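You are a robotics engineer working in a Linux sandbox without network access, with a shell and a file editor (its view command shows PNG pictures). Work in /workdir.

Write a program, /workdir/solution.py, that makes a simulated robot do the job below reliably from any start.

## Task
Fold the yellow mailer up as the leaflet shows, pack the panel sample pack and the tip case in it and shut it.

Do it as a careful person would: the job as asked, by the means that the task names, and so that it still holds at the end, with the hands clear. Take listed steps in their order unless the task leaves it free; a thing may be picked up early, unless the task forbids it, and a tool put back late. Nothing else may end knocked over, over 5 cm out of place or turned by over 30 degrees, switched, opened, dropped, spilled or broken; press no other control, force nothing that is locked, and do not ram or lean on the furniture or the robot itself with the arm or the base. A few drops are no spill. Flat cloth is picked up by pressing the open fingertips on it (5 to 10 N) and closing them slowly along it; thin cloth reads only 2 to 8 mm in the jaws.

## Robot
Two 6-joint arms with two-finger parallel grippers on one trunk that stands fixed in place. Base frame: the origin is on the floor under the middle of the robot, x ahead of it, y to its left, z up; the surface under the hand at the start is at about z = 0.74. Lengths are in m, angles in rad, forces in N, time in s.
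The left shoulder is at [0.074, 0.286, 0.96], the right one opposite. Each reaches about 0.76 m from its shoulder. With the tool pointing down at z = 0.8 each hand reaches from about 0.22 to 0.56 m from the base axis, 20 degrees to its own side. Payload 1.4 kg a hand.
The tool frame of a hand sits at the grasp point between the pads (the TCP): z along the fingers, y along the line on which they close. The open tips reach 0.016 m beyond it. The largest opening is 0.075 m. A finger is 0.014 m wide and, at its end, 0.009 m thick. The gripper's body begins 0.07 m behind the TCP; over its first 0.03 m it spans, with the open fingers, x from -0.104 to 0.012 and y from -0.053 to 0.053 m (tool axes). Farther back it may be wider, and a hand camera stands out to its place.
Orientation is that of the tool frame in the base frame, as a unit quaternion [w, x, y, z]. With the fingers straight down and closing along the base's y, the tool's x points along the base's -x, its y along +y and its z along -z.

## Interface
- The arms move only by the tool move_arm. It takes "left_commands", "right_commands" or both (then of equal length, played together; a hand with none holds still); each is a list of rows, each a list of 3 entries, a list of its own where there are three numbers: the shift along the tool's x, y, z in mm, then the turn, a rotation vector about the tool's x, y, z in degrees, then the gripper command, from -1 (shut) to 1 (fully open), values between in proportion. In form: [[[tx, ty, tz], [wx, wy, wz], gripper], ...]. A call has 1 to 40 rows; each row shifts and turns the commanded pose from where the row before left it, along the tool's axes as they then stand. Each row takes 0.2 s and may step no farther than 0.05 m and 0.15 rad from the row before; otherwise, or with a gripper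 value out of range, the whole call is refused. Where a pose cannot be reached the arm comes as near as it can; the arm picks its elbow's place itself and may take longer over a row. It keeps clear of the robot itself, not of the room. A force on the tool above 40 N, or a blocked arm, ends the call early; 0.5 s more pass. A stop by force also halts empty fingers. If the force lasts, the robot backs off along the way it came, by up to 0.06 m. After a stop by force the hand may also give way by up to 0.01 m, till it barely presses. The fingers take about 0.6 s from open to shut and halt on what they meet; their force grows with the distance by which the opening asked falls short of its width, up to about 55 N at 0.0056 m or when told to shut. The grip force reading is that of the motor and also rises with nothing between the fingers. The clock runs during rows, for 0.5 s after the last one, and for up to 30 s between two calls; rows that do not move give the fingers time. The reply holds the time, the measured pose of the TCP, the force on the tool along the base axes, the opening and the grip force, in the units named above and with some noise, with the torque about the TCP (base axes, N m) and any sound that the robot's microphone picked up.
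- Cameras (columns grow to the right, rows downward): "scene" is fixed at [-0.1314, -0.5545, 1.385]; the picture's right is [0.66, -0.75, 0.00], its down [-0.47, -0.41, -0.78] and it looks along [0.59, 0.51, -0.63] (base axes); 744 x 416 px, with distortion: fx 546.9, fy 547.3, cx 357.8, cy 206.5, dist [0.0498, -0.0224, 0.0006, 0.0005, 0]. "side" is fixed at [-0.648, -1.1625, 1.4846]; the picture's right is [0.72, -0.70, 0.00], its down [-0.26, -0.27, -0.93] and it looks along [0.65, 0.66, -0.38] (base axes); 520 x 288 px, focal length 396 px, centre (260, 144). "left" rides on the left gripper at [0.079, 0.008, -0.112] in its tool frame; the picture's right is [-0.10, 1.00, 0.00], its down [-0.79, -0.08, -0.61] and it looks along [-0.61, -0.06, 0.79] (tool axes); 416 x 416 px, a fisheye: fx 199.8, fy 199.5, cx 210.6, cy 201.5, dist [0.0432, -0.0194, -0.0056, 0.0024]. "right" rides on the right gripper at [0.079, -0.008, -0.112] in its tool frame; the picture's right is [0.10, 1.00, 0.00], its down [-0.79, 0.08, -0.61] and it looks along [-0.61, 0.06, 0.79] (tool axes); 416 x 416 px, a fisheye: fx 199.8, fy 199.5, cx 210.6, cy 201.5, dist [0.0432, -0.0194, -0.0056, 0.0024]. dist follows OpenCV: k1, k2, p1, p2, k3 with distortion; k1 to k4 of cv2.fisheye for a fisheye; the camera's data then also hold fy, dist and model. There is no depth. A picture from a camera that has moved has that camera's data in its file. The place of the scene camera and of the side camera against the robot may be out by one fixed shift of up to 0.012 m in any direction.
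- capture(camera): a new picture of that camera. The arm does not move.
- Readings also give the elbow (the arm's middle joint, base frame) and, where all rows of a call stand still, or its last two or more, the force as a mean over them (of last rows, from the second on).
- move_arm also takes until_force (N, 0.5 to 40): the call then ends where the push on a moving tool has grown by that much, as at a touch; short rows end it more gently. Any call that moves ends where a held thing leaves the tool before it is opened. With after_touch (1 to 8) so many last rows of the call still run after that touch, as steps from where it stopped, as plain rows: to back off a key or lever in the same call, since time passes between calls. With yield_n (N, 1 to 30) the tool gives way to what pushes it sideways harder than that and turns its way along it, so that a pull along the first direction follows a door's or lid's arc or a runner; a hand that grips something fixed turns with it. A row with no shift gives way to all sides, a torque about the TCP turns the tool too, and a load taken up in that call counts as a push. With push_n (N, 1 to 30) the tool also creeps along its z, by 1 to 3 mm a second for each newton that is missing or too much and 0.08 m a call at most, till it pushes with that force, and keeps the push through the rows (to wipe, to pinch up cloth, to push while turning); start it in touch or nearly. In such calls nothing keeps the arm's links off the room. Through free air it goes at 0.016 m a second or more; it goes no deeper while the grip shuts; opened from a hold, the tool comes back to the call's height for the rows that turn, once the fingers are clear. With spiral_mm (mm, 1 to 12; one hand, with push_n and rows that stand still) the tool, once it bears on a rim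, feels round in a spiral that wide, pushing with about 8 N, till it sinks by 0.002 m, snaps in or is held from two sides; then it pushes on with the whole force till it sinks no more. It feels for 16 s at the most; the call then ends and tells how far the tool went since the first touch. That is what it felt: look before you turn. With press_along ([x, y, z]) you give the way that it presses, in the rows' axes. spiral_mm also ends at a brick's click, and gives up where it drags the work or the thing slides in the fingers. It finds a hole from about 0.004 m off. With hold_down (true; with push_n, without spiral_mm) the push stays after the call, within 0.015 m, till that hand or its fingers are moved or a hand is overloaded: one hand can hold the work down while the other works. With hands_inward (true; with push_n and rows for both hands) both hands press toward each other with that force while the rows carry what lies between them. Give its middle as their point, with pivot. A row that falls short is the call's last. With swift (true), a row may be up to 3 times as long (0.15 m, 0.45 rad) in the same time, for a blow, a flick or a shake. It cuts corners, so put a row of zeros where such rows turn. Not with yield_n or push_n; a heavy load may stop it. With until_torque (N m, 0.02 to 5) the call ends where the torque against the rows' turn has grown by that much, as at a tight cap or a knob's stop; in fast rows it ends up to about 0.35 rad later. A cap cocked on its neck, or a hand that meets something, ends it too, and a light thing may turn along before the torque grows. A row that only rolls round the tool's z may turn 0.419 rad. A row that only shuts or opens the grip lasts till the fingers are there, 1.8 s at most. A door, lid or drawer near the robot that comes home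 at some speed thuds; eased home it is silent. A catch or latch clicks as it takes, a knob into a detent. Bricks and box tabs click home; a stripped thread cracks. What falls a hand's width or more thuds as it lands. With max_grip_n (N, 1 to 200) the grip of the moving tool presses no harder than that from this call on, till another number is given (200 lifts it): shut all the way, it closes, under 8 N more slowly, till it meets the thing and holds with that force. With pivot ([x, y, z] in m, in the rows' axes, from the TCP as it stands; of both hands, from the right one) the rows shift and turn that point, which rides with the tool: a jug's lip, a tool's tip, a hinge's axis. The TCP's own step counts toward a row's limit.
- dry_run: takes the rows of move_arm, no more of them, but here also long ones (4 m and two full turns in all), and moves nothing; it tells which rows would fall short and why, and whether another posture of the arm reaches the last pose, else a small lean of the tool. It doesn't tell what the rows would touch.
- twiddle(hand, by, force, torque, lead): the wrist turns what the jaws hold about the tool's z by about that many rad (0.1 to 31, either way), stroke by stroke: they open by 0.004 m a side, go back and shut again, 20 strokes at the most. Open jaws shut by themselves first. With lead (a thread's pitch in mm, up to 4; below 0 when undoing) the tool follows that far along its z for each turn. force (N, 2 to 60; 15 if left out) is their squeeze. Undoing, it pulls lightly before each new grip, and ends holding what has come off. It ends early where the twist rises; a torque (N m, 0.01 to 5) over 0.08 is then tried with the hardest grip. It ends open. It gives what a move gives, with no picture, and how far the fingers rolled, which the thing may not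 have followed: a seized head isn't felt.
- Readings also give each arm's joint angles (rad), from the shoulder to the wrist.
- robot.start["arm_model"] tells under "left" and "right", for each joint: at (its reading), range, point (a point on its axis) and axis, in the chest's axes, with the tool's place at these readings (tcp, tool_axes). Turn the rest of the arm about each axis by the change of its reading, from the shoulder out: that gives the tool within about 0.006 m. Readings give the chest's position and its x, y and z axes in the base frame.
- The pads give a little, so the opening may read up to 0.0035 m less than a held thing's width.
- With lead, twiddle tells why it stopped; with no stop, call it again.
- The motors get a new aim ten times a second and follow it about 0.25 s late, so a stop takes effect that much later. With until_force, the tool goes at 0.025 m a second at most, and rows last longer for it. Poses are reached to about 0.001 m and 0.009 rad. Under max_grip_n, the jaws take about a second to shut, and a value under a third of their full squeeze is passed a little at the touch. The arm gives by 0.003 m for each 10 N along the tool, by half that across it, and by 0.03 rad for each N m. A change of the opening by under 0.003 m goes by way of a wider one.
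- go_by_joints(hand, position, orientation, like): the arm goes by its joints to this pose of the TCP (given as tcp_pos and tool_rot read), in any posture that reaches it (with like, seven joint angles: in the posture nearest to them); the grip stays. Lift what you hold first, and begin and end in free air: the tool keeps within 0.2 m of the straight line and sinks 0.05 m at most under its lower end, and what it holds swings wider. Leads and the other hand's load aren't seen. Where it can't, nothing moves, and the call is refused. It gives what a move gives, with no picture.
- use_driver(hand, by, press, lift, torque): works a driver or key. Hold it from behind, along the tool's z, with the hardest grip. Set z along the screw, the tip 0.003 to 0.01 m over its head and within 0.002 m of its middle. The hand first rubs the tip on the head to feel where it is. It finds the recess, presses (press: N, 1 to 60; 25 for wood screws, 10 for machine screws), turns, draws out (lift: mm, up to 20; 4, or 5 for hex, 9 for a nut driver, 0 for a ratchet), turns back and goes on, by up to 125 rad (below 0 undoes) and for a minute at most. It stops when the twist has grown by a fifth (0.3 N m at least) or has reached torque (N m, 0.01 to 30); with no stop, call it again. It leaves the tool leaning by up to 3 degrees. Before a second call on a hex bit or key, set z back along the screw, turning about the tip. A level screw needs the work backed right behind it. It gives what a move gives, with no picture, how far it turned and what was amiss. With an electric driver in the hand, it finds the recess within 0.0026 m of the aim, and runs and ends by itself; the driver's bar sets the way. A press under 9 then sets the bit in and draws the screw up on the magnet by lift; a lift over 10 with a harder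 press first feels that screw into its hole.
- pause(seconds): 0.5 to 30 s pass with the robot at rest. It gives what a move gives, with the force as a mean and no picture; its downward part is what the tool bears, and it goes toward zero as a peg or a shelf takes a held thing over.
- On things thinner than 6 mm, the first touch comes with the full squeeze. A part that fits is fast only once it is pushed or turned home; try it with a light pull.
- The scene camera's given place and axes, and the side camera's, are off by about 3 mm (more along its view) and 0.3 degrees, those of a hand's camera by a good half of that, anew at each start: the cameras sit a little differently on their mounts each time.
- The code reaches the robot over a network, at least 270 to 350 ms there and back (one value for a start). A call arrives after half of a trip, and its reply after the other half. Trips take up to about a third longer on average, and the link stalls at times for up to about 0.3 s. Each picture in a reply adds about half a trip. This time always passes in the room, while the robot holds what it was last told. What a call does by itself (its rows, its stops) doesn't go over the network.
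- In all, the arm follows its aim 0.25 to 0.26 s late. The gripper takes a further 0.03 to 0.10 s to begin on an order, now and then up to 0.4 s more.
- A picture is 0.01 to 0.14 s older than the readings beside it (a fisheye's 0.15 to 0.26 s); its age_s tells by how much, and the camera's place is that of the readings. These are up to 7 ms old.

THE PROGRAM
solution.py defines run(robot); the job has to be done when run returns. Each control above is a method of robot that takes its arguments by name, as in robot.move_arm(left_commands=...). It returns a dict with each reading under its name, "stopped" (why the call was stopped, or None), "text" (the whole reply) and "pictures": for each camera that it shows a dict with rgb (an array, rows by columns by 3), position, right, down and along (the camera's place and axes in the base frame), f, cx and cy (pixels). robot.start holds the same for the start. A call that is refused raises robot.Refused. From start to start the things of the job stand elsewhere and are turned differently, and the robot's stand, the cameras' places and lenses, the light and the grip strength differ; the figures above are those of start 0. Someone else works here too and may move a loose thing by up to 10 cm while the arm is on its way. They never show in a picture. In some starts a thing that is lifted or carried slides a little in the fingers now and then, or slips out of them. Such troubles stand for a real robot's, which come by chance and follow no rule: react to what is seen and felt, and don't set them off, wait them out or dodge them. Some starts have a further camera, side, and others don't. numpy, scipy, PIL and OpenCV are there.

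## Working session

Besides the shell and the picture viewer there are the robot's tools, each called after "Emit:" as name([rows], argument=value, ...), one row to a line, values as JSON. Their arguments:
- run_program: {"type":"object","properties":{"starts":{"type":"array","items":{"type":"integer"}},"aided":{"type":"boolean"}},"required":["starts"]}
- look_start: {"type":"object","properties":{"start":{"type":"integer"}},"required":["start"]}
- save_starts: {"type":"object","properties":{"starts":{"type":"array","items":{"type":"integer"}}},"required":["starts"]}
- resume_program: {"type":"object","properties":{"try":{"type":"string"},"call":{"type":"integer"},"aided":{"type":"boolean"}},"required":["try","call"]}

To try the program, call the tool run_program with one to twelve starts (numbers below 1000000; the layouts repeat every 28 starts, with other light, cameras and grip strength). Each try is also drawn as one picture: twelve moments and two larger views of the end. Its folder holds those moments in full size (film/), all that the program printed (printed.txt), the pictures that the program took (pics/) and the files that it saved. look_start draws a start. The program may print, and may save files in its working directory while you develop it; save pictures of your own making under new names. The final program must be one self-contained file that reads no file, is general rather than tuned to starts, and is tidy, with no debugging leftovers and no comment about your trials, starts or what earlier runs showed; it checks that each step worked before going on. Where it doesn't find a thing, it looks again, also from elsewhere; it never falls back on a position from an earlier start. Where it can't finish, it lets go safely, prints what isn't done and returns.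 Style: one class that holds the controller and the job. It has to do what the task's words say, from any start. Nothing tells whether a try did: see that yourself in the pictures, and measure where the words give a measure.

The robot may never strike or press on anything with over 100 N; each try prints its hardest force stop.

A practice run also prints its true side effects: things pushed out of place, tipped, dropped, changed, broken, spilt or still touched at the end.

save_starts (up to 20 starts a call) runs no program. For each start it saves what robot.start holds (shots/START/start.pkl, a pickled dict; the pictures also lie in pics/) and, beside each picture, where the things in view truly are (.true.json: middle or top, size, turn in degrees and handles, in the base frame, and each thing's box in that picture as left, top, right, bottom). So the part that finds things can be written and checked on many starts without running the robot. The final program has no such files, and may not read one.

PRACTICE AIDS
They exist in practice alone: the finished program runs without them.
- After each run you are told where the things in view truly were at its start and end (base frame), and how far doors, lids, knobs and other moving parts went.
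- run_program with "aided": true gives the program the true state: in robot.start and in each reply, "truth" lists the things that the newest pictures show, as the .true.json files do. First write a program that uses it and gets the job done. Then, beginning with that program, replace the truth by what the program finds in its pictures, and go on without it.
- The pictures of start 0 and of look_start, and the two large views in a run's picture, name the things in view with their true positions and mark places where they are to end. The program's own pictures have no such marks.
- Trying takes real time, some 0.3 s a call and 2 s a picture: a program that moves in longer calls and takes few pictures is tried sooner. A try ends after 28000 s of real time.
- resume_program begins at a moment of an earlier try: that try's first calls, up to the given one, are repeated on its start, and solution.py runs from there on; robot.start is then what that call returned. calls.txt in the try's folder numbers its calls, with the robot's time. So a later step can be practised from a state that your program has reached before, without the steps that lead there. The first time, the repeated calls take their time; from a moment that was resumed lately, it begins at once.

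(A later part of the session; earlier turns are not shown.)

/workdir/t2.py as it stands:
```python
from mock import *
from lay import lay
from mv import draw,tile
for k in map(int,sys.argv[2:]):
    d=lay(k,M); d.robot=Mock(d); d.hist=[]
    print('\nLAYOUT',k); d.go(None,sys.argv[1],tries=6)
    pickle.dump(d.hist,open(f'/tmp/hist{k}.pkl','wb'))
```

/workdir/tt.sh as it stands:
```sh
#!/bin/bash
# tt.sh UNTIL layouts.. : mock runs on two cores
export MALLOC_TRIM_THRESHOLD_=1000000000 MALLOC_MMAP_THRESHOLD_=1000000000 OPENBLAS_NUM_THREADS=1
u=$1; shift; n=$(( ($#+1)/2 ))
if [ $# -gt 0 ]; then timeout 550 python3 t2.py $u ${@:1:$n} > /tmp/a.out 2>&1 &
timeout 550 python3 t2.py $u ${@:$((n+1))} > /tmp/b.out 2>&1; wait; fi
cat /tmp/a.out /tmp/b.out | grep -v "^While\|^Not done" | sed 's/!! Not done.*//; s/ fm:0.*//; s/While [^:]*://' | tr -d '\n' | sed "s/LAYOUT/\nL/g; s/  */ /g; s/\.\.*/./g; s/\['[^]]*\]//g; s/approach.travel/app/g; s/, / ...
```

```bash
cd /workdir; cat src/f_zfold.py
```

```text
    # ------------------------------------------------------------------ folding

    def touching(self, name, angles, flat, facing, lean, gap=0.0):
        """Pose of a hand whose shut fingers touch a panel's outer face, with their tip over a point of the flat blank."""
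        panel = self.posed(angles)[INDEX[name]]
        pose = tool(apply(panel, (*flat, 0)), facing, lean)
        up, wide, thick = lattice(np.linspace(0, 1, 43), np.linspace(0, 1, 7), (-1, 1)).reshape(-1, 3).T
        fingers = np.c_[-7 - 78 * up + (14 + 83 * up) * wide, thick * (9 + 14 * up), TIP - 84 * up]
        points = apply(inverse(panel) @ pose, fingers)
        family = np.flatnonzero(RIDES[:, INDEX[name]])
        pose[:3, 3] -= panel[:3, 2] * (gap + points[np.isin(self.panel_at(points), family), 2].max())
        return self.box() @ pose

    def levers(self, boxes, rolls=(30, 45)):
        """The ways to lever the front wall up (hand, place along it, facing, roll), and the room of each for each box pose."""
        ways = [(side, x, facing, roll) for side in HAND for x in (-62, -35, 35, 62) for facing in (0, 180) for roll in rolls]
        return ways, np.array([np.min([self.item_room(apply(boxes, (x, -120, 0))) - 12]
                                      + [self.ease(side, boxes @ tool((x, y, z), facing, (0, lean)))
                                         for y, z, lean in ((-83, 50, 0), (-83, 2, -2), (-65, 22, roll))], 0) for side, x, facing, roll in ways])

    def raise_front(self):
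        """Get the front wall off the table, far enough to take hold of it. A way that gains little is less liked the next time."""
        ways, rooms = self.levers(self.box(), (30, 45) if self.angle("back") < 30 else [30])
        if rooms.max() < 4:
            return self.shove()
        merits = [min(room, 12) + way[3] / 3 - abs(way[1]) / 15 - 4 * self.tried[way[:3]] - 100 * (room < 4) for room, way in zip(rooms, ways)]
        way, before = ways[np.argmax(merits)], self.angle("front")
        self.tried[way[:3]] += 1
        self.lever_front(*way)
        self.tried[way[:3]] -= self.angle("front") > before + 5

    def lever_front(self, side, x, facing, roll):
        """Pin the floor with one finger, catch the front wall's edge with the other and roll the hand."""
        out, up = 58.4 * polar(self.angle("front"))
        opening, outer = out + (1 if up < 4 else 5), 1 if facing == 0 else -1
        pose = lambda gap, z: self.at((x, -54 - out - gap, z), facing, (0, -2), outer * opening / 2)
        self.park(-side)
        self.approach(side, pose(4, 50 + up), opening)
        near = pose(opening - out + .6, 8)
        self.move(side, near)
        self.settle(side, near)
        force = self.touch_down(side, 24 if up < 4 else 15)
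        self.stay(side, 7, 0, push_n=force, max_grip_n=6)
        self.note("shut", side, outer * opening / 2)
        pivot = frame(place=(0, -outer * (self.width(side) / 2 + 9), TIP))
        rolled = lambda angle: pivot @ frame(turn((np.radians(-outer * angle), 0, 0))) @ inverse(pivot)
        pace, most = ((5, 17), (2.5, 12), (1.5, 9))[min(self.tried["stiff"], 2)]
        force = np.clip(force + 27 - self.strain(side), 9, most)
        try:
            self.play(side, [(self.command[side] @ rolled(angle), 0) for angle in np.arange(pace, roll + 1, pace)], push_n=force,
                      max_grip_n=min(force, 12 if up < 15 else 7), press_along=(self.downward(side) @ rolled(roll / 3)[:3, :3]).tolist())
            self.wait(1.5)
        except Mishap:
            self.tried["stiff"] += 1
        self.note("roll", side, outer * self.width(side) / 2)
        start, width, (_, back, lift) = self.command[side], self.width(side), (inverse(self.box()) @ self.true_pose(side))[:3, :3]
        self.play(side, [(start @ frame(place=lift * (8 + 6 * k) + back * min(4 + 4 * k, 10)), min(75, width + 4 * k)) for k in range(6)], max_grip_n=200)
        self.rise(side, 75)
        self.note("lifted", side)
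        self.watch(side, {"front": (.5 * (self.angle("front") + roll), 12)}, 7)

    def crease_back(self):
        """One hand pins the back wall while the other, which holds the front wall, shuts the blank like a book."""
        def swung(angle, lean, radius):
            out, up = radius * polar(angle)
            return self.box() @ frame(turn((-np.radians(lean), 0, 0)), (0, 54 - out, up)) @ frame(place=(0, 54, 0)) @ hold

        def swing(start, end, **options):
            goals = [swung(*goal) for goal in np.linspace(start, end, int(np.abs(np.subtract(end, start)).max() / 8) + 2)[1:]]
            self.move(side, *goals, step=8, **options)
            self.note("swing%d" % end[0], side)

        def reached():
            """Where the floor's front crease has got to: how far behind the back one, and how high."""
            return apply(inverse(self.box()) @ self.true_pose(side) @ inverse(hold), (0, -54, 0))[1:] - (54, 0)

        if self.angle("front") < 31:
            return self.raise_front()
        side = self.better_side("book")
        self.bring("book", side, side)
        self.take(side, "front")
        self.pin(-side, (60, 100), (38, 14), 18)
        self.rebase(side)
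        hold, pressing = inverse(self.box()) @ self.true_pose(side), lambda: dict(push_n=9, press_along=self.downward(side))
        swing((0, 0, 108), (106, 12, 106))
        led = 106
        while reached()[0] < 8 and led < 125:
            swing((led, 12, 106), (led + 6, 12, 106))
            led += 6
        self.push(side, 3, 7, hold_down=True)
        self.rebase(-side)
        self.move(-side, self.true_pose(-side) @ frame(place=(0, 0, -30)), self.at((-side * 115, 114, 85), 90 + 90 * side, (-side * 34, 4)),
                  self.at((-side * 150, 115, 130), 90 + 90 * side, (-side * 30, -8)))
        del self.holding[-side]
        self.park(-side)
        self.note("left", side)
        swing((led, 12, 106), (128, 12, 106), **pressing())
        self.rebase(side)
        for led in (134, 140, 144, 148, 152, 156):
            if reached()[1] > 64:
                swing((led - 1, 12, 108), (led, 12, 108))
        self.wait(6)
        self.move(side, swung(120, 6, 118))
        self.rebase(side)
        swing((120, 6, 118), (92, -32, 112))
        self.push(side, 5, 8)
        swing((92, -32, 108), (55, -22, 108), **pressing())
        self.rebase(side)
        swing((55, -22, 108), (30, -10, 108))
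        swing((30, -10, 108), (6, 0, 108))
        self.placed(side, hold, {"back": (68, 8), "front": (82, 6)})
        if self.angle("back") > 45:
            self.bring("front", side, side)
            if self.holding.get(side, ("",))[0] == "front":
                upright = self.grip_poses(*self.holding[side])[-1]
                leans = [lean for lean in range(0, 33, 4) if self.ease(side, self.box() @ leaning(-lean) @ upright) > 0]
                self.turn_front(side, *[90 + max(leans, default=0)] * 2, 88)
            self.let_go(side, {"back": (68, 8)})

    def crease_front(self):
        """Bend the front wall far over, so that it springs back no farther than upright."""
        against = lambda angle, y=-99, gap=0: self.touching("front", {"front": angle}, (side * 55, y), 90 - 90 * side, (side * 30, 0), gap)
        if self.angle("front") < 32:
            return self.raise_front()
        side = self.better_side("book")
        self.bring("front", side)
        self.park(side)
        self.pin(-side, (62, 22), (30, -8), 25)
        self.approach(side, raised(against(self.angle("front"), -112, 8), 60), 0)
        start = self.angle("front")
        self.move(side, against(start, -112, 8))
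        self.move(side, against(start + 10, -108), *[against(angle, np.interp(angle, (55, 90), (-108, -99)))
                                                     for angle in (70, 90, 110, 125, 140, 155, 170) if angle > start + 15], step=6)
        self.push(side, 8, 6)
        self.note("over", side)
        self.wait(10)
        self.rebase(side)
        self.move(side, against(120), against(90), against(60, -108, 5), raised(against(60, -108, 5), 60))
        self.watch(side, {"front": (85, 8), "front ear+": (-12, 6), "front ear-": (-12, 6)})
        self.let_go(-side)

    def fold_ear(self, side, wall):
        """While the other hand holds the front wall, bend an ear so far in that it springs back to a right angle."""
        if self.holding.get(-side, ("",))[0] != "upright front" or self.fitness("ears", side, self.state[BOX][None])[0] < 0:
            self.bring("ears", side, -side)
        self.take(-side, "upright front")
        if wall == "front":
            return self.push_ear(side, wall, 158, 0, ((45, 110, 150), (-12, 0, 14)), 4)
        if self.angle("back ear" + END[side]) < 30:
            self.push_ear(side, wall, 75, -90, ((45, 75), (-15, -22)), .5)
        self.push_ear(side, wall, 158, 0, ((45, 100), (-20, -20)), 4)

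    def push_ear(self, side, wall, most, facing, leans, dwell):
        """With shut fingertips, push an ear round to an angle and come away again."""
        ear, start = wall + " ear" + END[side], self.angle(wall)

        def against(angle, gap=0):
            leaning, height = start, 20
            if wall == "back":
                leaning, height = np.interp(angle, (0, 25, 60, 100), (start, 84, 84, start + 2)), np.interp(angle, (45, 90), (28, 18))
            flat = (side * 123, (54 + height) * (1 if wall == "back" else -1))
            return self.touching(ear, {ear: angle, wall: start if gap > 6 else leaning}, flat, 90 + side * (facing - 90),
                                 (side * 43, np.interp(angle, *leans)), gap)

        beside = lambda angle: frame(place=self.box()[:3, 0] * side * 40) @ against(angle, 10)
        self.approach(side, raised(beside(self.angle(ear)), 70), 0, ear)
        first, rest = self.angle(ear), .58 * most - 2
        self.move(side, beside(first), against(first, 8))
        self.move(side, *[against(angle) for angle in np.arange(most, first + 5, -15)[::-1]], step=6)
        self.note(ear, side)
        self.wait(dwell)
        self.move(side, *[against(angle, 3) for angle in np.arange(most - 20, rest, -20)], against(rest, 7), step=8)
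        self.move(side, frame(place=self.box()[:3, 0] * side * 25) @ against(rest, 7))
        self.rise(side, 110)
        self.watch(side, {ear: (rest, 10), wall: (start, 5)})

    def rolled(self, side):
        return self.angle("outer" + END[side]) > 70 and self.angle("top" + END[side]) + self.angle("inner" + END[side]) > 165

    def roll_jaws(self, side, x, z, lean, opening, finger=-1):
        """A hand at a side flap, with the end of the inner (-1) or outer (1) finger's pad at that place."""
        return self.at((side * x, -8, z + 3), -90, (side * lean, -33), -finger * side * opening / 2), opening

    def roll_side(self, side):
        """Raise a side flap, bend it over the ears, pinch it together and press its tabs into their slots."""
        jaws, names = partial(self.roll_jaws, side), [part + END[side] for part in ("outer", "top", "inner")]
        self.bring("roll", side, -side)
        self.park(side)
        self.take(-side, "wall" if -side in self.locked else "ear")
        self.clicks, curl = 0, self.angle(names[1]) + self.angle(names[2])
        if self.rolled(side):
            self.approach(side, jaws(89, 85, 0, 36, 1)[0], 36, *names)
        else:
            (self.raise_curled if curl > 80 else self.raise_flap)(side)
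            self.move(side, jaws(90, 50, 35, 34, 1), jaws(89, 44, 20, 42, 1), step=4)
            self.note("over", side, -side * self.width(side) / 2)
            self.move(side, jaws(89, 36, 6, 38, 1), step=4)
        for _ in range(4):
            self.pinch_side(side)
            if self.rolled(side):
                self.seat_side(side)
            if side in self.locked or not self.rolled(side):
                return
            self.move(side, jaws(89, 85, 0, 36, 1))
            self.move(side, jaws(89, 36, 0, 36, 1))

    def raise_flap(self, side):
        """Tip the box to get the fingers under a side flap's edge, raise the flap and bend its upper part inward."""
        def under(angle, deep, gap=0.0):
            x, z = (88.2, 0) + 122.8 * polar(angle) - deep * polar(50) + (9 + deep / 6) * polar(-40)
            return jaws(x + gap, z + 2, 40, 0)

        jaws, outer = partial(self.roll_jaws, side), self.angle("outer" + END[side])
        start = max(outer, 20)
        if start > 55 or self.angle("top" + END[side]) + self.angle("inner" + END[side]) > 40:
            self.approach(side, raised(jaws(150, 86, 38, 44)[0], 30), 44)
            self.press_down(-side, 6)
            self.move(side, jaws(150, 86, 38, 44))
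        else:
            self.approach(side, raised(under(start, 30, 30)[0], 80), 0)
            self.rebase(-side)
            hold, edge = raised(self.true_pose(-side), 6), self.box() @ frame(place=(-side * 88.2, 0, 0))
            self.move(-side, hold, edge @ frame(turn((0, np.radians(-side * 11 * (outer < 18)), 0))) @ inverse(edge) @ hold)
            self.move(side, under(start, 30, 30), under(start, 30))
            self.move(-side, hold)
            self.press_down(-side, 6)
            self.move(side, *[under(*goal) for goal in ((30, 27), (40, 24), (48, 22), (57, 20)) if goal[0] > start], jaws(139, 85, 40, 0), step=6)
            self.note("raised", side)
        self.move(side, jaws(121, 86, 40, 20 + self.opening[side] / 2), jaws(104, 84, 36, 48), jaws(92, 82, 32, 60), step=6)
        self.note("upright", side, side * self.width(side) / 2)
        self.move(side, jaws(76, 79, 35, 58), jaws(64, 73, 35, 48), step=4)

    def raise_curled(self, side):
        """Bring a side flap that has come unrolled upright again, with the outer finger under its curl."""
        def behind(angle, opening, gap=0.0):
            x, z = (88.2, 1.4) + 61 * polar(angle) - min(4 + angle / 5, 12) * polar(55) + (9 if opening == 0 else 0) * polar(-35)
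            return self.roll_jaws(side, x + gap, max(z, 5), 35, opening, 1)

        start = min(self.angle("outer" + END[side]), 85)
        opening = 72 * (start > 35)
        self.approach(side, raised(behind(start, opening, 15)[0], 75), opening)
        self.press_down(-side, 6)
        self.move(side, behind(start, opening, 15))
        self.move(side, *[behind(angle, opening) for angle in np.linspace(start, 90, 6)], step=5)
        self.note("curled", side)
        if not opening:
            self.wait(4)
            self.move(side, behind(70, 0), behind(45, 0, 5), behind(35, 0, 15))
            self.rise(side, 100)
            raise Mishap("the side flap had come down")

    def pinch_side(self, side):
        """Pinch a rolled side wall together, and draw it downward while letting go."""
        jaws = partial(self.roll_jaws, side)
        self.move(side, jaws(89, 22, 0, 34, 1), jaws(89, 14, 0, 32, 1), step=3)
        self.rebase(side)
        self.move(side, jaws(89.5, 13, 0, 20, 1), jaws(89.5, 13, 0, 10, 1), step=1.5, max_grip_n=200)
        self.stay(side, 8, 0)
        self.note("pinched", side)
        self.move(side, *[(jaws(89.5, z, 0, 10, 1)[0], opening) for z, opening in ((6, 0), (5, 5), (-1, 10), (8, 14))], step=1)
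        self.move(side, jaws(89.5, 13, 0, 28, 1), step=1.5)
        self.rise(side, 85)
        self.watch(side, {"outer" + END[side]: (90, 3), "top" + END[side]: (78, 8), "inner" + END[side]: (102, 8)}, 5)

    def seat_side(self, side):
        """Press on a rolled side wall; it is locked once its tabs have clicked into the slots."""
        above = lambda z: self.at((side * 82.5, -8, z), -90, (0, -33))
        self.move(side, (above(85), 0), above(71))
        self.settle(side, above(71))
        self.touch_down(side, 18)
        self.note("seated", side)
        self.rise(side, 85)
        if self.clicks:
            self.locked.add(side)
            for name in ("front", "back", "front ear" + END[side], "back ear" + END[side]):
                self.expect(name, 90, 2)
        top, spread = (88, 3) if self.clicks else (74, 8)
        self.watch(side, {"outer" + END[side]: (90, 2), "top" + END[side]: (top, spread), "inner" + END[side]: (180 - top, spread)})

    def fold_wing(self, side):
        """Push a wing round with one finger of the open hand, then pinch it against the lid."""
        lean = 66 if self.angle("tuck") > 30 else 55

        def front_pad(out, inward, opening=48):
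            return self.at_lid(side, out, 44, inward - opening / 2, lean), opening

        self.bring("wing" if lean < 60 else "last wing", side, -side)
        self.take(-side, "wall")
        self.let_go(side)
        self.approach(side, raised(front_pad(115, -32)[0], 60), 48)
        self.move(side, front_pad(115, -30), front_pad(112, -22))
        self.move(side, front_pad(112, 26), front_pad(98, 36), front_pad(77, 35), step=6)
        self.note("wing90", side)
        self.move(side, front_pad(64, 28), front_pad(54, 21), step=6)
        self.move(side, front_pad(54, 10, 14), front_pad(54, 5, 4), step=3)
        self.wait(1)
        self.note("pinched", side)
        self.move(side, front_pad(54, 12, 20), step=3)
        self.rebase(side)
        self.move(side, front_pad(57, 24, 42), front_pad(65, 34, 52), front_pad(85, 38, 56), front_pad(112, 38, 56), step=6)
        self.rise(side, 150)
        self.watch(side, {"wing" + END[side]: (96, 8), "lid": (self.angle("lid"), 4)})

    def fold_tuck(self, side=1):
        """While the other hand holds the lid, bend the tuck flap forward as far as the folded wing lets it go."""
        against = lambda angle, reach=256, gap=0: self.touching("tuck", {"tuck": angle}, (0, reach), -90,
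                                                                (side * 15, np.interp(angle, (0, 60, 112), (-8, -5, -22))), gap)
        beside = lambda pose: frame(place=self.box()[:3, 0] * side * 120) @ pose
        self.bring("tuck", side)
        self.take(-side, "lid")
        self.let_go(side)
        self.approach(side, beside(against(0, 250, 10)), 0)
        self.move(side, beside(against(0, 250, 10)), against(0, 250, 10))
        self.lead[side], held = np.zeros(3), inverse(self.true_pose(-side))
        given = lambda: self.true_pose(-side) @ held
        for angle, kept in ((22, 1), (42, 1), (60, .8), (78, .55), (95, .3), (112, .3)):
            self.lead[side][:2] *= kept
            missed = self.follow(side, against(angle), 4, 45, given)
            self.note("t%d miss%.0f lead%s" % (angle, missed, (self.box()[:3, :3].T @ self.lead[side]).round()), side)
            if missed > 14:
                break
        self.wait(3)
        lid = given() @ self.box() @ self.panel_frames(self.state)[INDEX["lid"]]
        _, ahead, inward = apply(inverse(lid) @ self.true_pose(side), [(x, y, TIP) for x in (-7, 7) for y in (-9, 9)]).T
        rest = .56 * min(np.degrees(np.arctan2(inward, ahead - 217.6)).max(), angle + 8) - 2
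        self.note("reached %.0f" % ((rest + 2) / .56))
        self.move(side, *[against(back, 256, 3) for back in np.arange(angle - 20, rest, -20)], against(rest - 10, 256, 10), step=8)
        self.move(side, beside(against(rest - 10, 256, 10)))
        self.box_may_have_moved(6, 4)
        self.let_go(-side, {"tuck": (rest, 6)})
        self.watch(side, {"tuck": (rest, 7), "lid": (self.angle("lid"), 3)})

    def lid_slope(self):
        return 180 - self.angle("back") - self.angle("lid")

    def lid_jaws(self, side, place, pitch, opening):
        """Jaws across the lid's front edge, with the rear finger at a place."""
        tilted = frame(turn((np.radians(pitch), 0, 0)), place)
        return self.box() @ tilted @ tool((0, -opening / 2, 3), 90 - 90 * side, (side * 25, 0)), opening

    def shut_lid(self, side=1):
        """Astride the lid's front edge, one finger swings the lid down while the other keeps the tuck pushed in."""
        def spots(slope, tuck, ahead, behind):
            back = np.interp(slope, (88, 95), (87.5, 85))
            frames = self.posed({"back": back, "lid": 180 - back - slope, "tuck": tuck})
            return apply(frames[INDEX["tuck"]], (0, 217.6 + ahead, 0)), apply(frames[INDEX["lid"]], (0, 217.6 - behind, 0))

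        def vee(slope, tuck, ahead, behind):
            front, rear = spots(slope, tuck, ahead, behind)
            return self.lid_jaws(side, rear, np.degrees(np.arctan2(rear[2] - front[2], rear[1] - front[1])), np.linalg.norm(front - rear))

        on_lid = lambda slope, opening: self.lid_jaws(side, spots(slope, 90, 0, 30)[1], 2, opening)
        over = lambda height: self.lid_jaws(side, spots(self.lid_slope(), 90, 0, 0)[1] + (0, 13, height), 0, 46)
        self.bring("shut", side)
        self.park(-side)
        self.let_go(side)
        self.approach(side, frame(place=self.box()[:3, 0] * side * 110) @ over(45)[0], 46)
        slope = self.lid_slope()
        if slope > 70:
            self.move(side, over(45), over(25))
            self.settle(side, over(25)[0], 1.5)
            self.move(side, over(-7), step=4)
        else:
            astride, opening = vee(slope, self.angle("tuck"), 32, 24)
            self.move(side, over(45), (astride @ frame(place=(0, 0, -20)), opening))
            self.settle(side, astride @ frame(place=(0, 0, -20)), 1.5)
            self.move(side, astride, vee(slope, 90, 30, 22), vee(slope, 112, 30, 22), step=4)
        self.note("astride", side)
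        self.move(side, *[vee(*spot) for spot in ((88, 100, 30, 9), (75, 106, 30, 13), (60, 110, 30, 18), (48, 112, 30, 22))
                          if spot[0] < slope + 5], step=4)
        self.note("e48", side)
        self.lead[side] = np.zeros(3)
        self.follow(side, vee(36, 116, 30, 24), 2, 12)
        self.note("e36", side)
        self.follow(side, vee(25, 114, 30, 24), 3, 12)
        self.note("e25", side)
        self.move(side, vee(16, 102, 16, 30), step=3)
        self.note("e16", side)
        self.move(side, on_lid(12, 48), on_lid(10, 62), on_lid(3, 62), step=4)
        self.touch_down(side, 14)
        self.note("pressed", side)
        self.rise(side, 130)
        self.watch(side, {"back": (84, 2), "lid": (85, 10), "tuck": (95, 10)}, 6, 4)
        self.overlook(side)
```

```bash
cd /workdir; cat src/g_pack.py src/z_tail.py
```

```text
    # ------------------------------------------------------------------ the items

    def item_grips(self, name, plain):
        """Poses of a hand that takes an item, in the item's frame, and how awkward they are. Plain ones fit into the box."""
        reach = self.sizes[name][0] / 2 - 14
        ways = (lattice((0, 180), 0, (-6, 2, 10, 18), 0) if plain else
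                lattice((0, 180), reach * np.array([0, -.4, .4, 1]), np.arange(-15, 46, 7.5), (-14, -7, 0, 7, 14))).reshape(-1, 4)
        return (np.array([planar(0, 0, 0, flip) @ tool((offset, 0, 7), 0, (lean, across)) for flip, offset, lean, across in ways]),
                np.abs(ways[:, 1:]) @ (.15, .08, .5))

    def berths(self, side, name, grip, box):
        """The two poses at a box in which a hand can let an item go, and the room that each has."""
        tip, tilt = BERTHS[name]
        poses = np.array([frame(turn((np.radians(tilt), 0, 0)), tip) @ planar(0, 0, -7, flip) @ grip for flip in (0, 180)])
        return poses, np.array([np.minimum(*(self.ease(side, box @ pose @ frame(place=(0, 0, -back))) for back in (0, 105))) for pose in poses])

    def best_grip(self, name, plain, *skip, hands=HAND):
        """The best way to take an item where it lies: room, hand and grip. A plain grip must also reach the box, unless that is skipped."""
        grips, awkward = self.item_grips(name, plain)
        poses, choices = self.items[name] @ grips, []
        for side in hands:
            room = np.minimum.reduce([self.ease(side, poses), self.ease(side, raised(poses @ frame(place=(0, 0, -50)), 20)) + 6,
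                                      2 * self.hand_room(side, poses, self.sizes[name][1] + 20, name, *skip) + 2])
            if plain and "mailer" not in skip:
                room = np.minimum(room, self.berths(side, name, grips, self.box())[1].max(0) + 5)
            best = np.argmax(np.minimum(room, 22) - awkward - 20 * (room < 2))
            choices.append((min(room[best], 22) - awkward[best] - 20 * (room[best] < 2), side, room[best], grips[best]))
        _, side, room, grip = max(choices)
        return room, side, grip

    def spot_merit(self, name, poses, busy):
        """How well an item would lie at each pose: out of the way, on the table and easy to take."""
        outline = apply(poses, lattice((-.5, 0, .5), (-.5, .5), 0).reshape(-1, 3) * self.sizes[name])
        merit = np.minimum.reduce([self.mapped(busy, outline) - 15, self.mapped(self.support, outline) - 5,
                                   self.room(outline) - 8, self.item_room(outline, name) - 22]).min(-1)
        likely = merit > -60
        reach = [self.ease(side, poses[likely] @ grip) for side in HAND for grip in self.item_grips(name, True)[0]]
        merit[likely] = np.minimum(merit[likely], 2 * np.max(reach, 0) - 16)
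        return merit

    def distances(self, points):
        """A map of the distance to the nearest of some points."""
        free = np.ones(MAP_SIZE[::-1], bool)
        cells = np.clip(np.rint((points.reshape(-1, 3)[:, :2] - MAP_CORNER) / MAP_STEP), 0, np.array(MAP_SIZE) - 1).astype(int)
        free[cells[:, 1], cells[:, 0]] = False
        taken = ndimage.binary_closing(~free, iterations=4) | ~free
        return (ndimage.distance_transform_edt(~taken) - ndimage.distance_transform_edt(taken)) * MAP_STEP

    def find_items(self):
        """Look for items whose place is not known: where they were last, all over the table and round the box. Tells whether all are found."""
        def views(spots, height):
            for spot in spots:
                (_, pose), side = max(((self.vantage(side, height, (0, 45, -45), over=spot)[::-1], side) for side in HAND),
                                      key=lambda view: 4 * min(view[0][0], 10) - np.linalg.norm(view[0][1][:2, 3] - spot[:2]))
                yield side, pose

        missing = lambda: set(ITEMS) - set(self.items) - self.packed
        places = chain(views([self.last_seen[name] for name in missing() & set(self.last_seen)], 170), self.viewpoints(),
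                       views(apply(self.box(), [(0, 0, 0), (130, 200, 0), (-130, 200, 0), (250, 0, 0), (-250, 0, 0)]), 200))
        while missing():
            side, pose = next(places, (0, None))
            if not side:
                return False
            self.park(-side)
            self.let_go(side)
            if min(self.ease(side, pose), self.hand_room(side, pose, 75)) > -8:
                self.travel(side, pose, 75)
                self.note_items([self.snap(side)])
        return True

    def sight_item(self, side, name):
        """Correct an item's place from a new picture. Gives how far it was off."""
        before = self.items.pop(name)
        self.last_seen[name] = before[:3, 3]
        found = self.find_item(self.snap(side), name, before)
        if not found:
            raise Mishap(f"the {name} is not where it was")
        _, pose, self.sizes[name] = found
        self.items[name] = pose @ planar(0, 0, 0, 180 * (abs(wrap(heading(pose) - heading(before))) > 90))
        return self.apart(before, self.items[name])

    def pick(self, name, side, grip):
        self.park(-side)
        self.let_go(side)
        self.travel(side, raised(self.items[name] @ grip @ frame(place=(0, 0, -50)), 20), min(self.sizes[name][1] + 26, 75))
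        if self.sight_item(side, name) > 30:
            raise Mishap(f"the {name} has moved")
        goal = self.items[name] @ grip
        self.move(side, raised(goal, 25), goal)
        if self.true_pose(side)[2, 3] > goal[2, 3] + 7.5:
            del self.items[name]
            raise Mishap(f"the hand does not get down to the {name}")
        self.settle(side, goal, 1.5)
        self.stay(side, 7, 0, max_grip_n=30)
        self.holding[side] = name, goal
        self.note("picked", side)
        self.check_hold(side)
        self.move(side, raised(goal, 45))
        self.check_hold(side)

    def check_hold(self, side):
        if not self.holds(side):
            raise Mishap(f"the {self.holding[side][0]} is not in the {HAND[side]} hand")

    def holds(self, side):
        return -7 < self.width(side) - self.sizes[self.holding[side][0]][1] < 5

    def set_down(self, side, goal, back, spread):
        """Lower the item in hand to a pose, open the jaws by `spread` and draw them back."""
        name = self.holding[side][0]
        self.move(side, goal @ frame(place=(0, 0, -20)), step=12)
        self.settle(side, goal @ frame(place=(0, 0, -20)), 1.5)
        self.move(side, goal, step=6)
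        self.note("down", side)
        if self.true_pose(side)[2, 3] > goal[2, 3] + 14:
            raise Mishap(f"the {name} does not go down")
        del self.holding[side]
        self.stay(side, 4, self.sizes[name][1] + spread, max_grip_n=200)
        self.rebase(side)
        self.move(side, self.true_pose(side) @ frame(place=(0, 0, -back)), step=15)

    def stage(self, name, busy):
        """Put an item where it is out of the way and easy to take. Tells whether it was moved."""
        if self.moves[name] > 3:
            return False
        self.moves[name] += 1
        if self.best_grip(name, False)[0] < 3:
            self.rake(name)
            return True
        places = lattice(np.arange(200, 620, 15), np.arange(-480, 320, 15), self.state[BOX][2], np.arange(0, 360, 20)).reshape(-1, 4)
        spots, plans = planar(*places[(self.mapped(busy, places) > 20) & (self.mapped(self.support, places) > 15)].T), []
        merits = self.spot_merit(name, spots, busy)
        spots, merits = spots[merits > 0], merits[merits > 0]
        merits = (np.minimum(merits, 20) + np.minimum(self.mapped(busy, spots[:, :3, 3]), 130) / 6
                  - np.linalg.norm(spots[:, :3, 3] - self.items[name][:3, 3], axis=1) / 50)
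        for side in HAND:
            room, _, grip = self.best_grip(name, False, hands=[side])
            order = np.argsort(-merits)[:3000 * (room >= 3)]
            clear = np.minimum(self.ease(side, spots[order] @ grip), self.ease(side, raised(spots[order] @ grip @ frame(place=(0, 0, -50)), 20)))
            for index in order[clear > 6][:200]:
                if self.hand_room(side, spots[index] @ grip, self.sizes[name][1] + 16, name) > 4:
                    plans.append((merits[index] + min(room, 10), side, grip, spots[index]))
                    break
        if plans:
            self.note("stage %s %.0f %s" % (name, max(plans)[0], max(plans)[3][:2, 3]))
            _, side, grip, spot = max(plans)
            self.pick(name, side, grip)
            self.travel(side, raised(spot @ grip, 50))
            self.check_hold(side)
            self.items[name] = spot
            self.set_down(side, raised(spot @ grip, 1), 60, 16)
            self.sight_item(side, name)
        return bool(plans)

    def rake(self, name):
        """Push an item that cannot be taken to where it can."""
        size, grips = np.array(self.sizes[name]), self.item_grips(name, True)[0]
        rim = np.vstack([lattice(np.linspace(-.8, .8, 5), (-1, 1), 0).reshape(-1, 3), [(-1, 0, 0), (1, 0, 0)]])
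        merit = lambda poses: 4 * np.minimum(np.max([self.ease(side, poses[:, None] @ grips) for side in HAND], (0, 2)), 12)
        side = self.nudge(self.items[name], rim * size / 2, np.trunc(rim), (0, 0, 0), np.hypot(*size[:2]) / 3.5, merit, size[2])
        self.sight_item(side, name)

    def inside(self, pose, name):
        """Whether an item at that pose lies on the box's floor, within its walls."""
        corners = apply(inverse(self.box()) @ pose, lattice((-.5, .5), (-.5, .5), 0).reshape(-1, 3) * self.sizes[name])
        return bool((np.abs(corners[:, :2]) < (86, 59)).all())

    def pack(self, name):
        if not self.find_items() and name not in self.items:
            raise Mishap(f"the {name} is not in sight")
        if self.inside(self.items[name], name):
            return self.packed.add(name)
        room, side, grip = self.best_grip(name, True, "mailer")
        if room >= 3:
            self.bring("pack", side, load=(name, grip))
        for side in HAND:
            self.park(side)
        room, side, grip = self.best_grip(name, True)
        if room < 3 and self.stage(name, self.distances(apply(self.box(), self.footprint(1))) - 70):
            return
        berths, rooms = self.berths(side, name, grip, self.box())
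        berth = berths[rooms.argmax()]
        self.pick(name, side, grip)
        self.rise(side, 100)
        self.approach(side, self.box() @ berth @ frame(place=(0, 0, -92)), 0)
        self.check_hold(side)
        self.items[name] = self.box() @ planar(*BERTHS[name][0][:2], CARD, 0)
        self.set_down(side, self.box() @ berth, 105, 8)
        self.stay(side, 3, 75)
        self.watch(side)
        self.sight_item(side, name)
        self.note("packed %s" % (inverse(self.box()) @ self.items[name])[:2, 3].round())
        if self.inside(self.items[name], name):
            self.packed.add(name)

    # ------------------------------------------------------------------ the job

    def explore(self):
        """Find everything and learn the arms' errors, which counts only if the blank has lain still meanwhile."""
        shots, first = self.survey()
        shots += self.calibrate()
        side = first["side"]
        self.park(-side)
        self.travel(side, self.corrected(side, first["joints"], first["torques"], self.state))
        if self.apart(*(self.box(self.search(shot, 130, 40)[0]) for shot in (first, self.snap(side)))) > 12:
            raise Mishap("the mailer has moved")
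        self.note_items(shots)
        self.map_table(shots)
        self.cov -= self.cov[:, BOX] @ np.linalg.solve(self.cov[BOX, BOX] + .1 * np.eye(4), self.cov[BOX])
        self.explored = True

    def recover(self, look=True):
        """After a mishap, get both hands clear and see how things stand."""
        for side in sorted(HAND, key=lambda side: side in self.holding):
            if side not in self.holding and self.where(side)[2] < 215:
                self.holding[side] = "card" if self.opening[side] < self.width(side) - 1 else "pin", side
            for action in (self.let_go, self.park):
                with contextlib.suppress(Mishap):
                    action(side)
        if self.explored and look:
            with contextlib.suppress(Mishap):
                self.overlook()

    def steps(self):
        """The job: what each step is called, whether it is done, and how to do it."""
        bent = lambda name, angle: lambda: self.angle(name) > angle
        yield "finding the mailer", lambda: self.explored, self.explore
        yield "raising the front wall", bent("front", 33), self.raise_front
        yield "folding the back wall", bent("back", 52), self.crease_back
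        yield "folding the front wall", bent("front", 70), self.crease_front
        for side in (-1, 1):
            for wall in ("back", "front"):
                yield f"folding the {HAND[side]} {wall} ear", bent(f"{wall} ear{END[side]}", 76), partial(self.fold_ear, side, wall)
        for side in (1, -1):
            yield f"rolling the {HAND[side]} wall", partial(self.locked.__contains__, side), partial(self.roll_side, side)
        for name in ITEMS:
            yield f"packing the {name}", partial(self.packed.__contains__, name), partial(self.pack, name)
        yield "folding the right wing", bent("wing+", 88), partial(self.fold_wing, 1)
        yield "folding the tuck flap", bent("tuck", 48), self.fold_tuck
        yield "folding the left wing", bent("wing-", 88), partial(self.fold_wing, -1)
        yield "shutting the lid", lambda: self.lid_slope() < 12, self.shut_lid

    def achieve(self, what, done, action, tries=14):
        """Work at a step till it is seen to be done. Places of the box where it has failed are less liked."""
        self.setbacks = []
        for _ in range(tries):
            if done():
                return True
            try:
                action()
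            except Mishap as mishap:
                print(f"While {what}: {mishap}.")
                self.recover()
            self.setbacks.append(self.state[BOX].copy())
        return done()

    def run(self):
        steps = list(self.steps())
        while steps and self.achieve(*steps[0]):
            steps.pop(0)
        self.recover(look=False)
        print("Not done: " + ", ".join(step[0] for step in steps) if steps else "The mailer is folded, packed and shut.")


def run(robot):
    MailerJob(robot).run()
```

```bash
cd /workdir; time W=900 ./tt.sh sl 0 19 9 5
```

```text
L 0.rfw2 .c+ c+ .c+ .c- .c- .c+ [-1 app room:-28@[-409,-217,337]].c+ .c- .c+ .
L 19.rfw2 .c- c- [-1 crease_back/turn_front j3:-12@[-52,-32,31]].c+ .c- .c- .c+ .c+ .c- .c+ .c+ .
L 9.rfw2 .c+ c+ .c+ .c- .c- .c+ .c- .c- .c+ .
L 5.rfw2 .c+ c+ .c+ .c- .c- .c+ .c+ [-1 pick/travel room:-33@[-342,188,293]].c+ .c+ .

real	1m30.547s
user	2m37.023s
sys	0m3.297s
```

Emit:
run_program(starts=[1,15,26,3,4,23,21,9,12,17,22,24], aided=true)

```text
start 1: the program ran to its end; ended at 1348 s after 598 calls; force stops 0; side effects: none; picture: runs/090_start1/film.png
truly, at the start (base frame, m): yellow mailer middle [0.287, -0.122, 0.741], turned -132.0 degrees; panel sample pack middle [0.623, -0.005, 0.749], turned -141.0 degrees; yellow mailer inside top [0.29, -0.125, 0.743], turned -132.0 degrees; tip case middle [0.505, -0.025, 0.748], turned 100.0 degrees; yellow mailer back wall middle [0.349, -0.179, 0.741], turned to -0.0 degrees (shut 90.0, open 0.0); yellow mailer lid middle [0.41, -0.234, 0.741], turned to -0.0 degrees (shut 90.0, open 0.0); yellow mailer right back ear middle [0.275, -0.258, 0.741], turned to 0.0 degrees (shut 90.0, open 0.0); yellow mailer right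 lid wing middle [0.344, -0.307, 0.741], turned to 0.0 degrees (shut 90.0, open 0.0); yellow mailer right outer wall middle [0.208, -0.21, 0.741], turned to -0.0 degrees (shut 90.0, open 0.0); yellow mailer left front ear middle [0.299, 0.013, 0.741], turned to -0.0 degrees (shut 90.0, open 0.0); yellow mailer left back ear middle [0.421, -0.097, 0.741], turned to 0.0 degrees (shut 90.0, open 0.0); yellow mailer left lid wing middle [0.476, -0.161, 0.741], turned to 0.0 degrees (shut 90.0, open 0.0); yellow mailer tuck flap middle [0.468, -0.286, 0.741], turned to -0.0 degrees (shut 90.0, open 0.0); yellow mailer right wall top middle [0.186, -0.234, 0.741], turned to 0.0 degrees (shut 90.0, open 0.0); yellow mailer left inner wall middle [0.41, 0.013, 0.741], turned to 0.0 degrees (shut 90.0, open 0.0); yellow mailer left wall top middle [0.388, -0.011, 0.741], turned to 0.0 degrees (shut 90.0, open 0.0)
truly, at the end (base frame, m): yellow mailer middle [0.43, -0.169, 0.741], turned -106.0 degrees; panel sample pack middle [0.631, -0.004, 0.749], turned -140.0 degrees; yellow mailer inside top [0.434, -0.17, 0.743], turned -106.0 degrees; tip case middle [0.467, -0.185, 0.751], turned -106.0 degrees; yellow mailer right lid wing middle [0.452, -0.278, 0.853], turned to -1.3 degrees (shut 90.0, open 0.0); yellow mailer tuck flap middle [0.47, -0.18, 0.93], turned to 0.8 degrees (shut 90.0, open 0.0); yellow mailer right wall top middle [0.406, -0.25, 0.8], turned to 90.6 degrees (shut 90.0, open 0.0); driver card middle [0.191, -0.424, 0.76], turned -130.0 degrees; brake nut middle [0.117, -0.371, 0.747], turned -135.0 degrees; yellow mailer right outer wall middle [0.405, -0.254, 0.771], turned to 89.5 degrees (shut 90.0, open 0.0); wire spool middle [0.124, -0.477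, 0.757], turned -135.0 degrees; yellow mailer lid middle [0.479, -0.183, 0.852], turned to 10.5 degrees (shut 90.0, open 0.0); yellow mailer front wall middle [0.376, -0.153, 0.771], turned to 86.1 degrees (shut 90.0, open 0.0); yellow mailer back wall middle [0.484, -0.184, 0.771], turned to 86.6 degrees (shut 90.0, open 0.0); yellow mailer left lid wing middle [0.507, -0.088, 0.853], turned to 0.6 degrees (shut 90.0, open 0.0); yellow mailer left wall top middle [0.454, -0.087, 0.8], turned to 92.1 degrees (shut 90.0, open 0.0)
truly, parts that move: yellow mailer back wall turns from 90 (shut) to 0 (open) degrees: -0 at the start, -0 to -0 on the way, -0 at the end; yellow mailer lid turns from 90 (shut) to 0 (open) degrees: -0 at the start, -0 to -0 on the way, -0 at the end; yellow mailer right back ear turns from 90 (shut) to 0 (open) degrees: 0 at the start, 0 to 0 on the way, 0 at the end; yellow mailer right lid wing turns from 90 (shut) to 0 (open) degrees: 0 at the start, 0 to 0 on the way, 0 at the end; yellow mailer right outer wall turns from 90 (shut) to 0 (open) degrees: -0 at the start, -0 to -0 on the way, -0 at the end; yellow mailer left front ear turns from 90 (shut) to 0 (open) degrees: -0 at the start, -0 to -0 on the way, 0 at the end; yellow mailer left back ear turns from 90 (shut) to 0 (open) degrees: 0 at the start, 0 to 0 on the way, 0 at the end; yellow mailer left lid wing turns from 90 (shut) to 0 (open) degrees: 0 at the start, 0 to 0 on the way, 0 at the end
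While folding the back wall: the hand does not get down to the sample pack.
While folding the back wall: the left arm has no room.
While folding the back wall: stopped in row 12 (left hand): the arm was blocked.
While folding the back wall: stopped in row 9 (left hand): the arm was blocked.
While packing the sample pack: the hand does not get down to the sample pack.
While packing the sample pack: no place to push at is in reach.
While packing the sample pack: no place to push at is in reach.
While packing the sample pack: the sample pack is not where it was.
While packing the sample pack: the sample pack has moved.
Not done: packing the sample pack, folding the right wing, folding the tuck flap, folding 
 fm:1 rfw:3 fbw:5 ffw:1 flbe:1 flfe:1 frbe:1 frfe:1 rrw:1 rlw:1 ptc:1 psp:5

start 15: the program ran to its end; ended at 502 s after 220 calls; force stops 0; side effects: none; picture: runs/090_start15/film.png
truly, at the start (base frame, m): yellow mailer middle [0.276, -0.243, 0.743], turned 175.0 degrees; panel sample pack middle [0.375, 0.059, 0.749], turned -88.0 degrees; yellow mailer inside top [0.276, -0.247, 0.745], turned 175.0 degrees; tip case middle [0.583, -0.118, 0.748], turned -136.0 degrees; yellow mailer front wall middle [0.284, -0.16, 0.742], turned to 1.3 degrees (shut 90.0, open 0.0); yellow mailer back wall middle [0.268, -0.326, 0.744], turned to -1.1 degrees (shut 90.0, open 0.0); yellow mailer right front ear middle [0.176, -0.151, 0.742], turned to 0.4 degrees (shut 90.0, open 0.0); yellow mailer left back ear middle [0.377, -0.335, 0.745], turned to -0.0 degrees (shut 90.0, open 0.0); yellow mailer left outer wall middle [0.394, -0.254, 0.743], turned to -0.3 degrees (shut 90.0, open 0.0); yellow mailer left front ear middle [0.392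, -0.172, 0.742], turned to -0.0 degrees (shut 90.0, open 0.0); yellow mailer right back ear middle [0.16, -0.315, 0.744], turned to -0.0 degrees (shut 90.0, open 0.0); yellow mailer right outer wall middle [0.159, -0.232, 0.743], turned to 0.2 degrees (shut 90.0, open 0.0); yellow mailer lid middle [0.261, -0.408, 0.745], turned to -0.0 degrees (shut 90.0, open 0.0); yellow mailer left wall top middle [0.427, -0.258, 0.743], turned to 0.4 degrees (shut 90.0, open 0.0); leaflet middle [0.448, -0.468, 0.873], turned -133.0 degrees; yellow mailer left lid wing middle [0.359, -0.418, 0.745], turned to 0.3 degrees (shut 90.0, open 0.0)
truly, at the end (base frame, m): yellow mailer middle [0.464, -0.21, 0.746], turned 169.0 degrees; panel sample pack middle [0.375, 0.059, 0.749], turned -88.0 degrees; yellow mailer inside top [0.463, -0.214, 0.748], turned 169.0 degrees; tip case middle [0.615, -0.076, 0.748], turned -123.0 degrees; yellow mailer right lid wing middle [0.336, -0.355, 0.75], turned to 0.3 degrees (shut 90.0, open 0.0); yellow mailer right back ear middle [0.342, -0.27, 0.749], turned to 0.3 degrees (shut 90.0, open 0.0); yellow mailer right inner wall middle [0.284, -0.176, 0.745], turned to 0.1 degrees (shut 90.0, open 0.0); driver card middle [0.12, -0.495, 0.76], turned -130.0 degrees; yellow mailer right wall top middle [0.315, -0.182, 0.745], turned to -0.1 degrees (shut 90.0, open 0.0); yellow mailer lid middle [0.433, -0.372, 0.751], turned to -1.0 degrees (shut 90.0, open 0.0); yellow mailer right outer wall middle [0.348, -0.188, 0.745], turned to 0.3 degrees (shut 90.0, open 0.0); yellow mailer tuck flap middle [0.419, -0.449, 0.752], turned to 0.0 degrees (shut 90.0, open 0.0); yellow mailer back wall middle [0.448, -0.292, 0.75], turned to -2.3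 degrees (shut 90.0, open 0.0); brake nut middle [0.046, -0.442, 0.747], turned -135.0 degrees; wire spool middle [0.053, -0.548, 0.757], turned -135.0 degrees; yellow mailer right front ear middle [0.372, -0.109, 0.742], turned to 0.9 degrees (shut 90.0, open 0.0)
truly, parts that move: yellow mailer front wall turns from 90 (shut) to 0 (open) degrees: 1.3 at the start, 1.3 to 1.3 on the way, 1.3 at the end; yellow mailer back wall turns from 90 (shut) to 0 (open) degrees: -1.1 at the start, -1.1 to -1.1 on the way, -1.1 at the end; yellow mailer right front ear turns from 90 (shut) to 0 (open) degrees: 0.4 at the start, 0.4 to 0.4 on the way, 0.4 at the end; yellow mailer left back ear turns from 90 (shut) to 0 (open) degrees: -0 at the start, -0 to -0 on the way, -0 at the end; yellow mailer left outer wall turns from 90 (shut) to 0 (open) degrees: -0.3 at the start, -0.3 to -0.3 on the way, -0.3 at the end; yellow mailer left front ear turns from 90 (shut) to 0 (open) degrees: -0 at the start, -0 to -0 on the way, -0 at the end; yellow mailer right back ear turns from 90 (shut) to 0 (open) degrees: -0 at the start, -0 to -0 on the way, -0 at the end; yellow mailer right outer wall turns from 90 (shut) to 0 (open) degrees: 0.2 at the start, 0.2 to 0.2 on the way, 0.2 at the end
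While finding the mailer: the mailer has moved.
While finding the mailer: the mailer has moved.
While finding the mailer: the mailer has moved.
While finding the mailer: the mailer has moved.
While finding the mailer: the mailer has moved.
Not done: finding the mailer, raising the front wall, folding the back wall, folding the f
 fm:5

start 26: the program ran to its end; ended at 777 s after 342 calls; force stops 22, the hardest at 40 N; side effects: sb panels is still touched; picture: runs/090_start26/film.png
truly, at the start (base frame, m): yellow mailer middle [0.253, -0.22, 0.741], turned -111.0 degrees; panel sample pack middle [0.472, -0.032, 0.749], turned -151.0 degrees; yellow mailer inside top [0.257, -0.222, 0.743], turned -111.0 degrees; tip case middle [0.552, -0.1, 0.748], turned -139.0 degrees; yellow mailer right back ear middle [0.291, -0.351, 0.741], turned to 0.0 degrees (shut 90.0, open 0.0); yellow mailer left inner wall middle [0.318, -0.049, 0.741], turned to 0.0 degrees (shut 90.0, open 0.0); yellow mailer right lid wing middle [0.373, -0.371, 0.741], turned to 0.0 degrees (shut 90.0, open 0.0); yellow mailer left wall top middle [0.306, -0.079, 0.741], turned to 0.0 degrees (shut 90.0, open 0.0); yellow mailer back wall middle [0.331, -0.25, 0.741], turned to -0.0 degrees (shut 90.0, open 0.0); yellow mailer left front ear middle [0.214, -0.09, 0.741], turned to -0.0 degrees (shut 90.0, open 0.0); yellow mailer left outer wall middle [0.295, -0.11, 0.741], turned to -0.0 degrees (shut 90.0, open 0.0); yellow mailer right outer wall middle [0.211, -0.331, 0.741], turned to -0.0 degrees (shut 90.0, open 0.0); yellow mailer lid middle [0.408, -0.279, 0.741], turned to -0.0 degrees (shut 90.0, open 0.0); yellow mailer right wall top middle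 [0.199, -0.362, 0.741], turned to 0.0 degrees (shut 90.0, open 0.0); yellow mailer right inner wall middle [0.188, -0.392, 0.741], turned to 0.0 degrees (shut 90.0, open 0.0); yellow mailer left back ear middle [0.368, -0.148, 0.741], turned to 0.0 degrees (shut 90.0, open 0.0)
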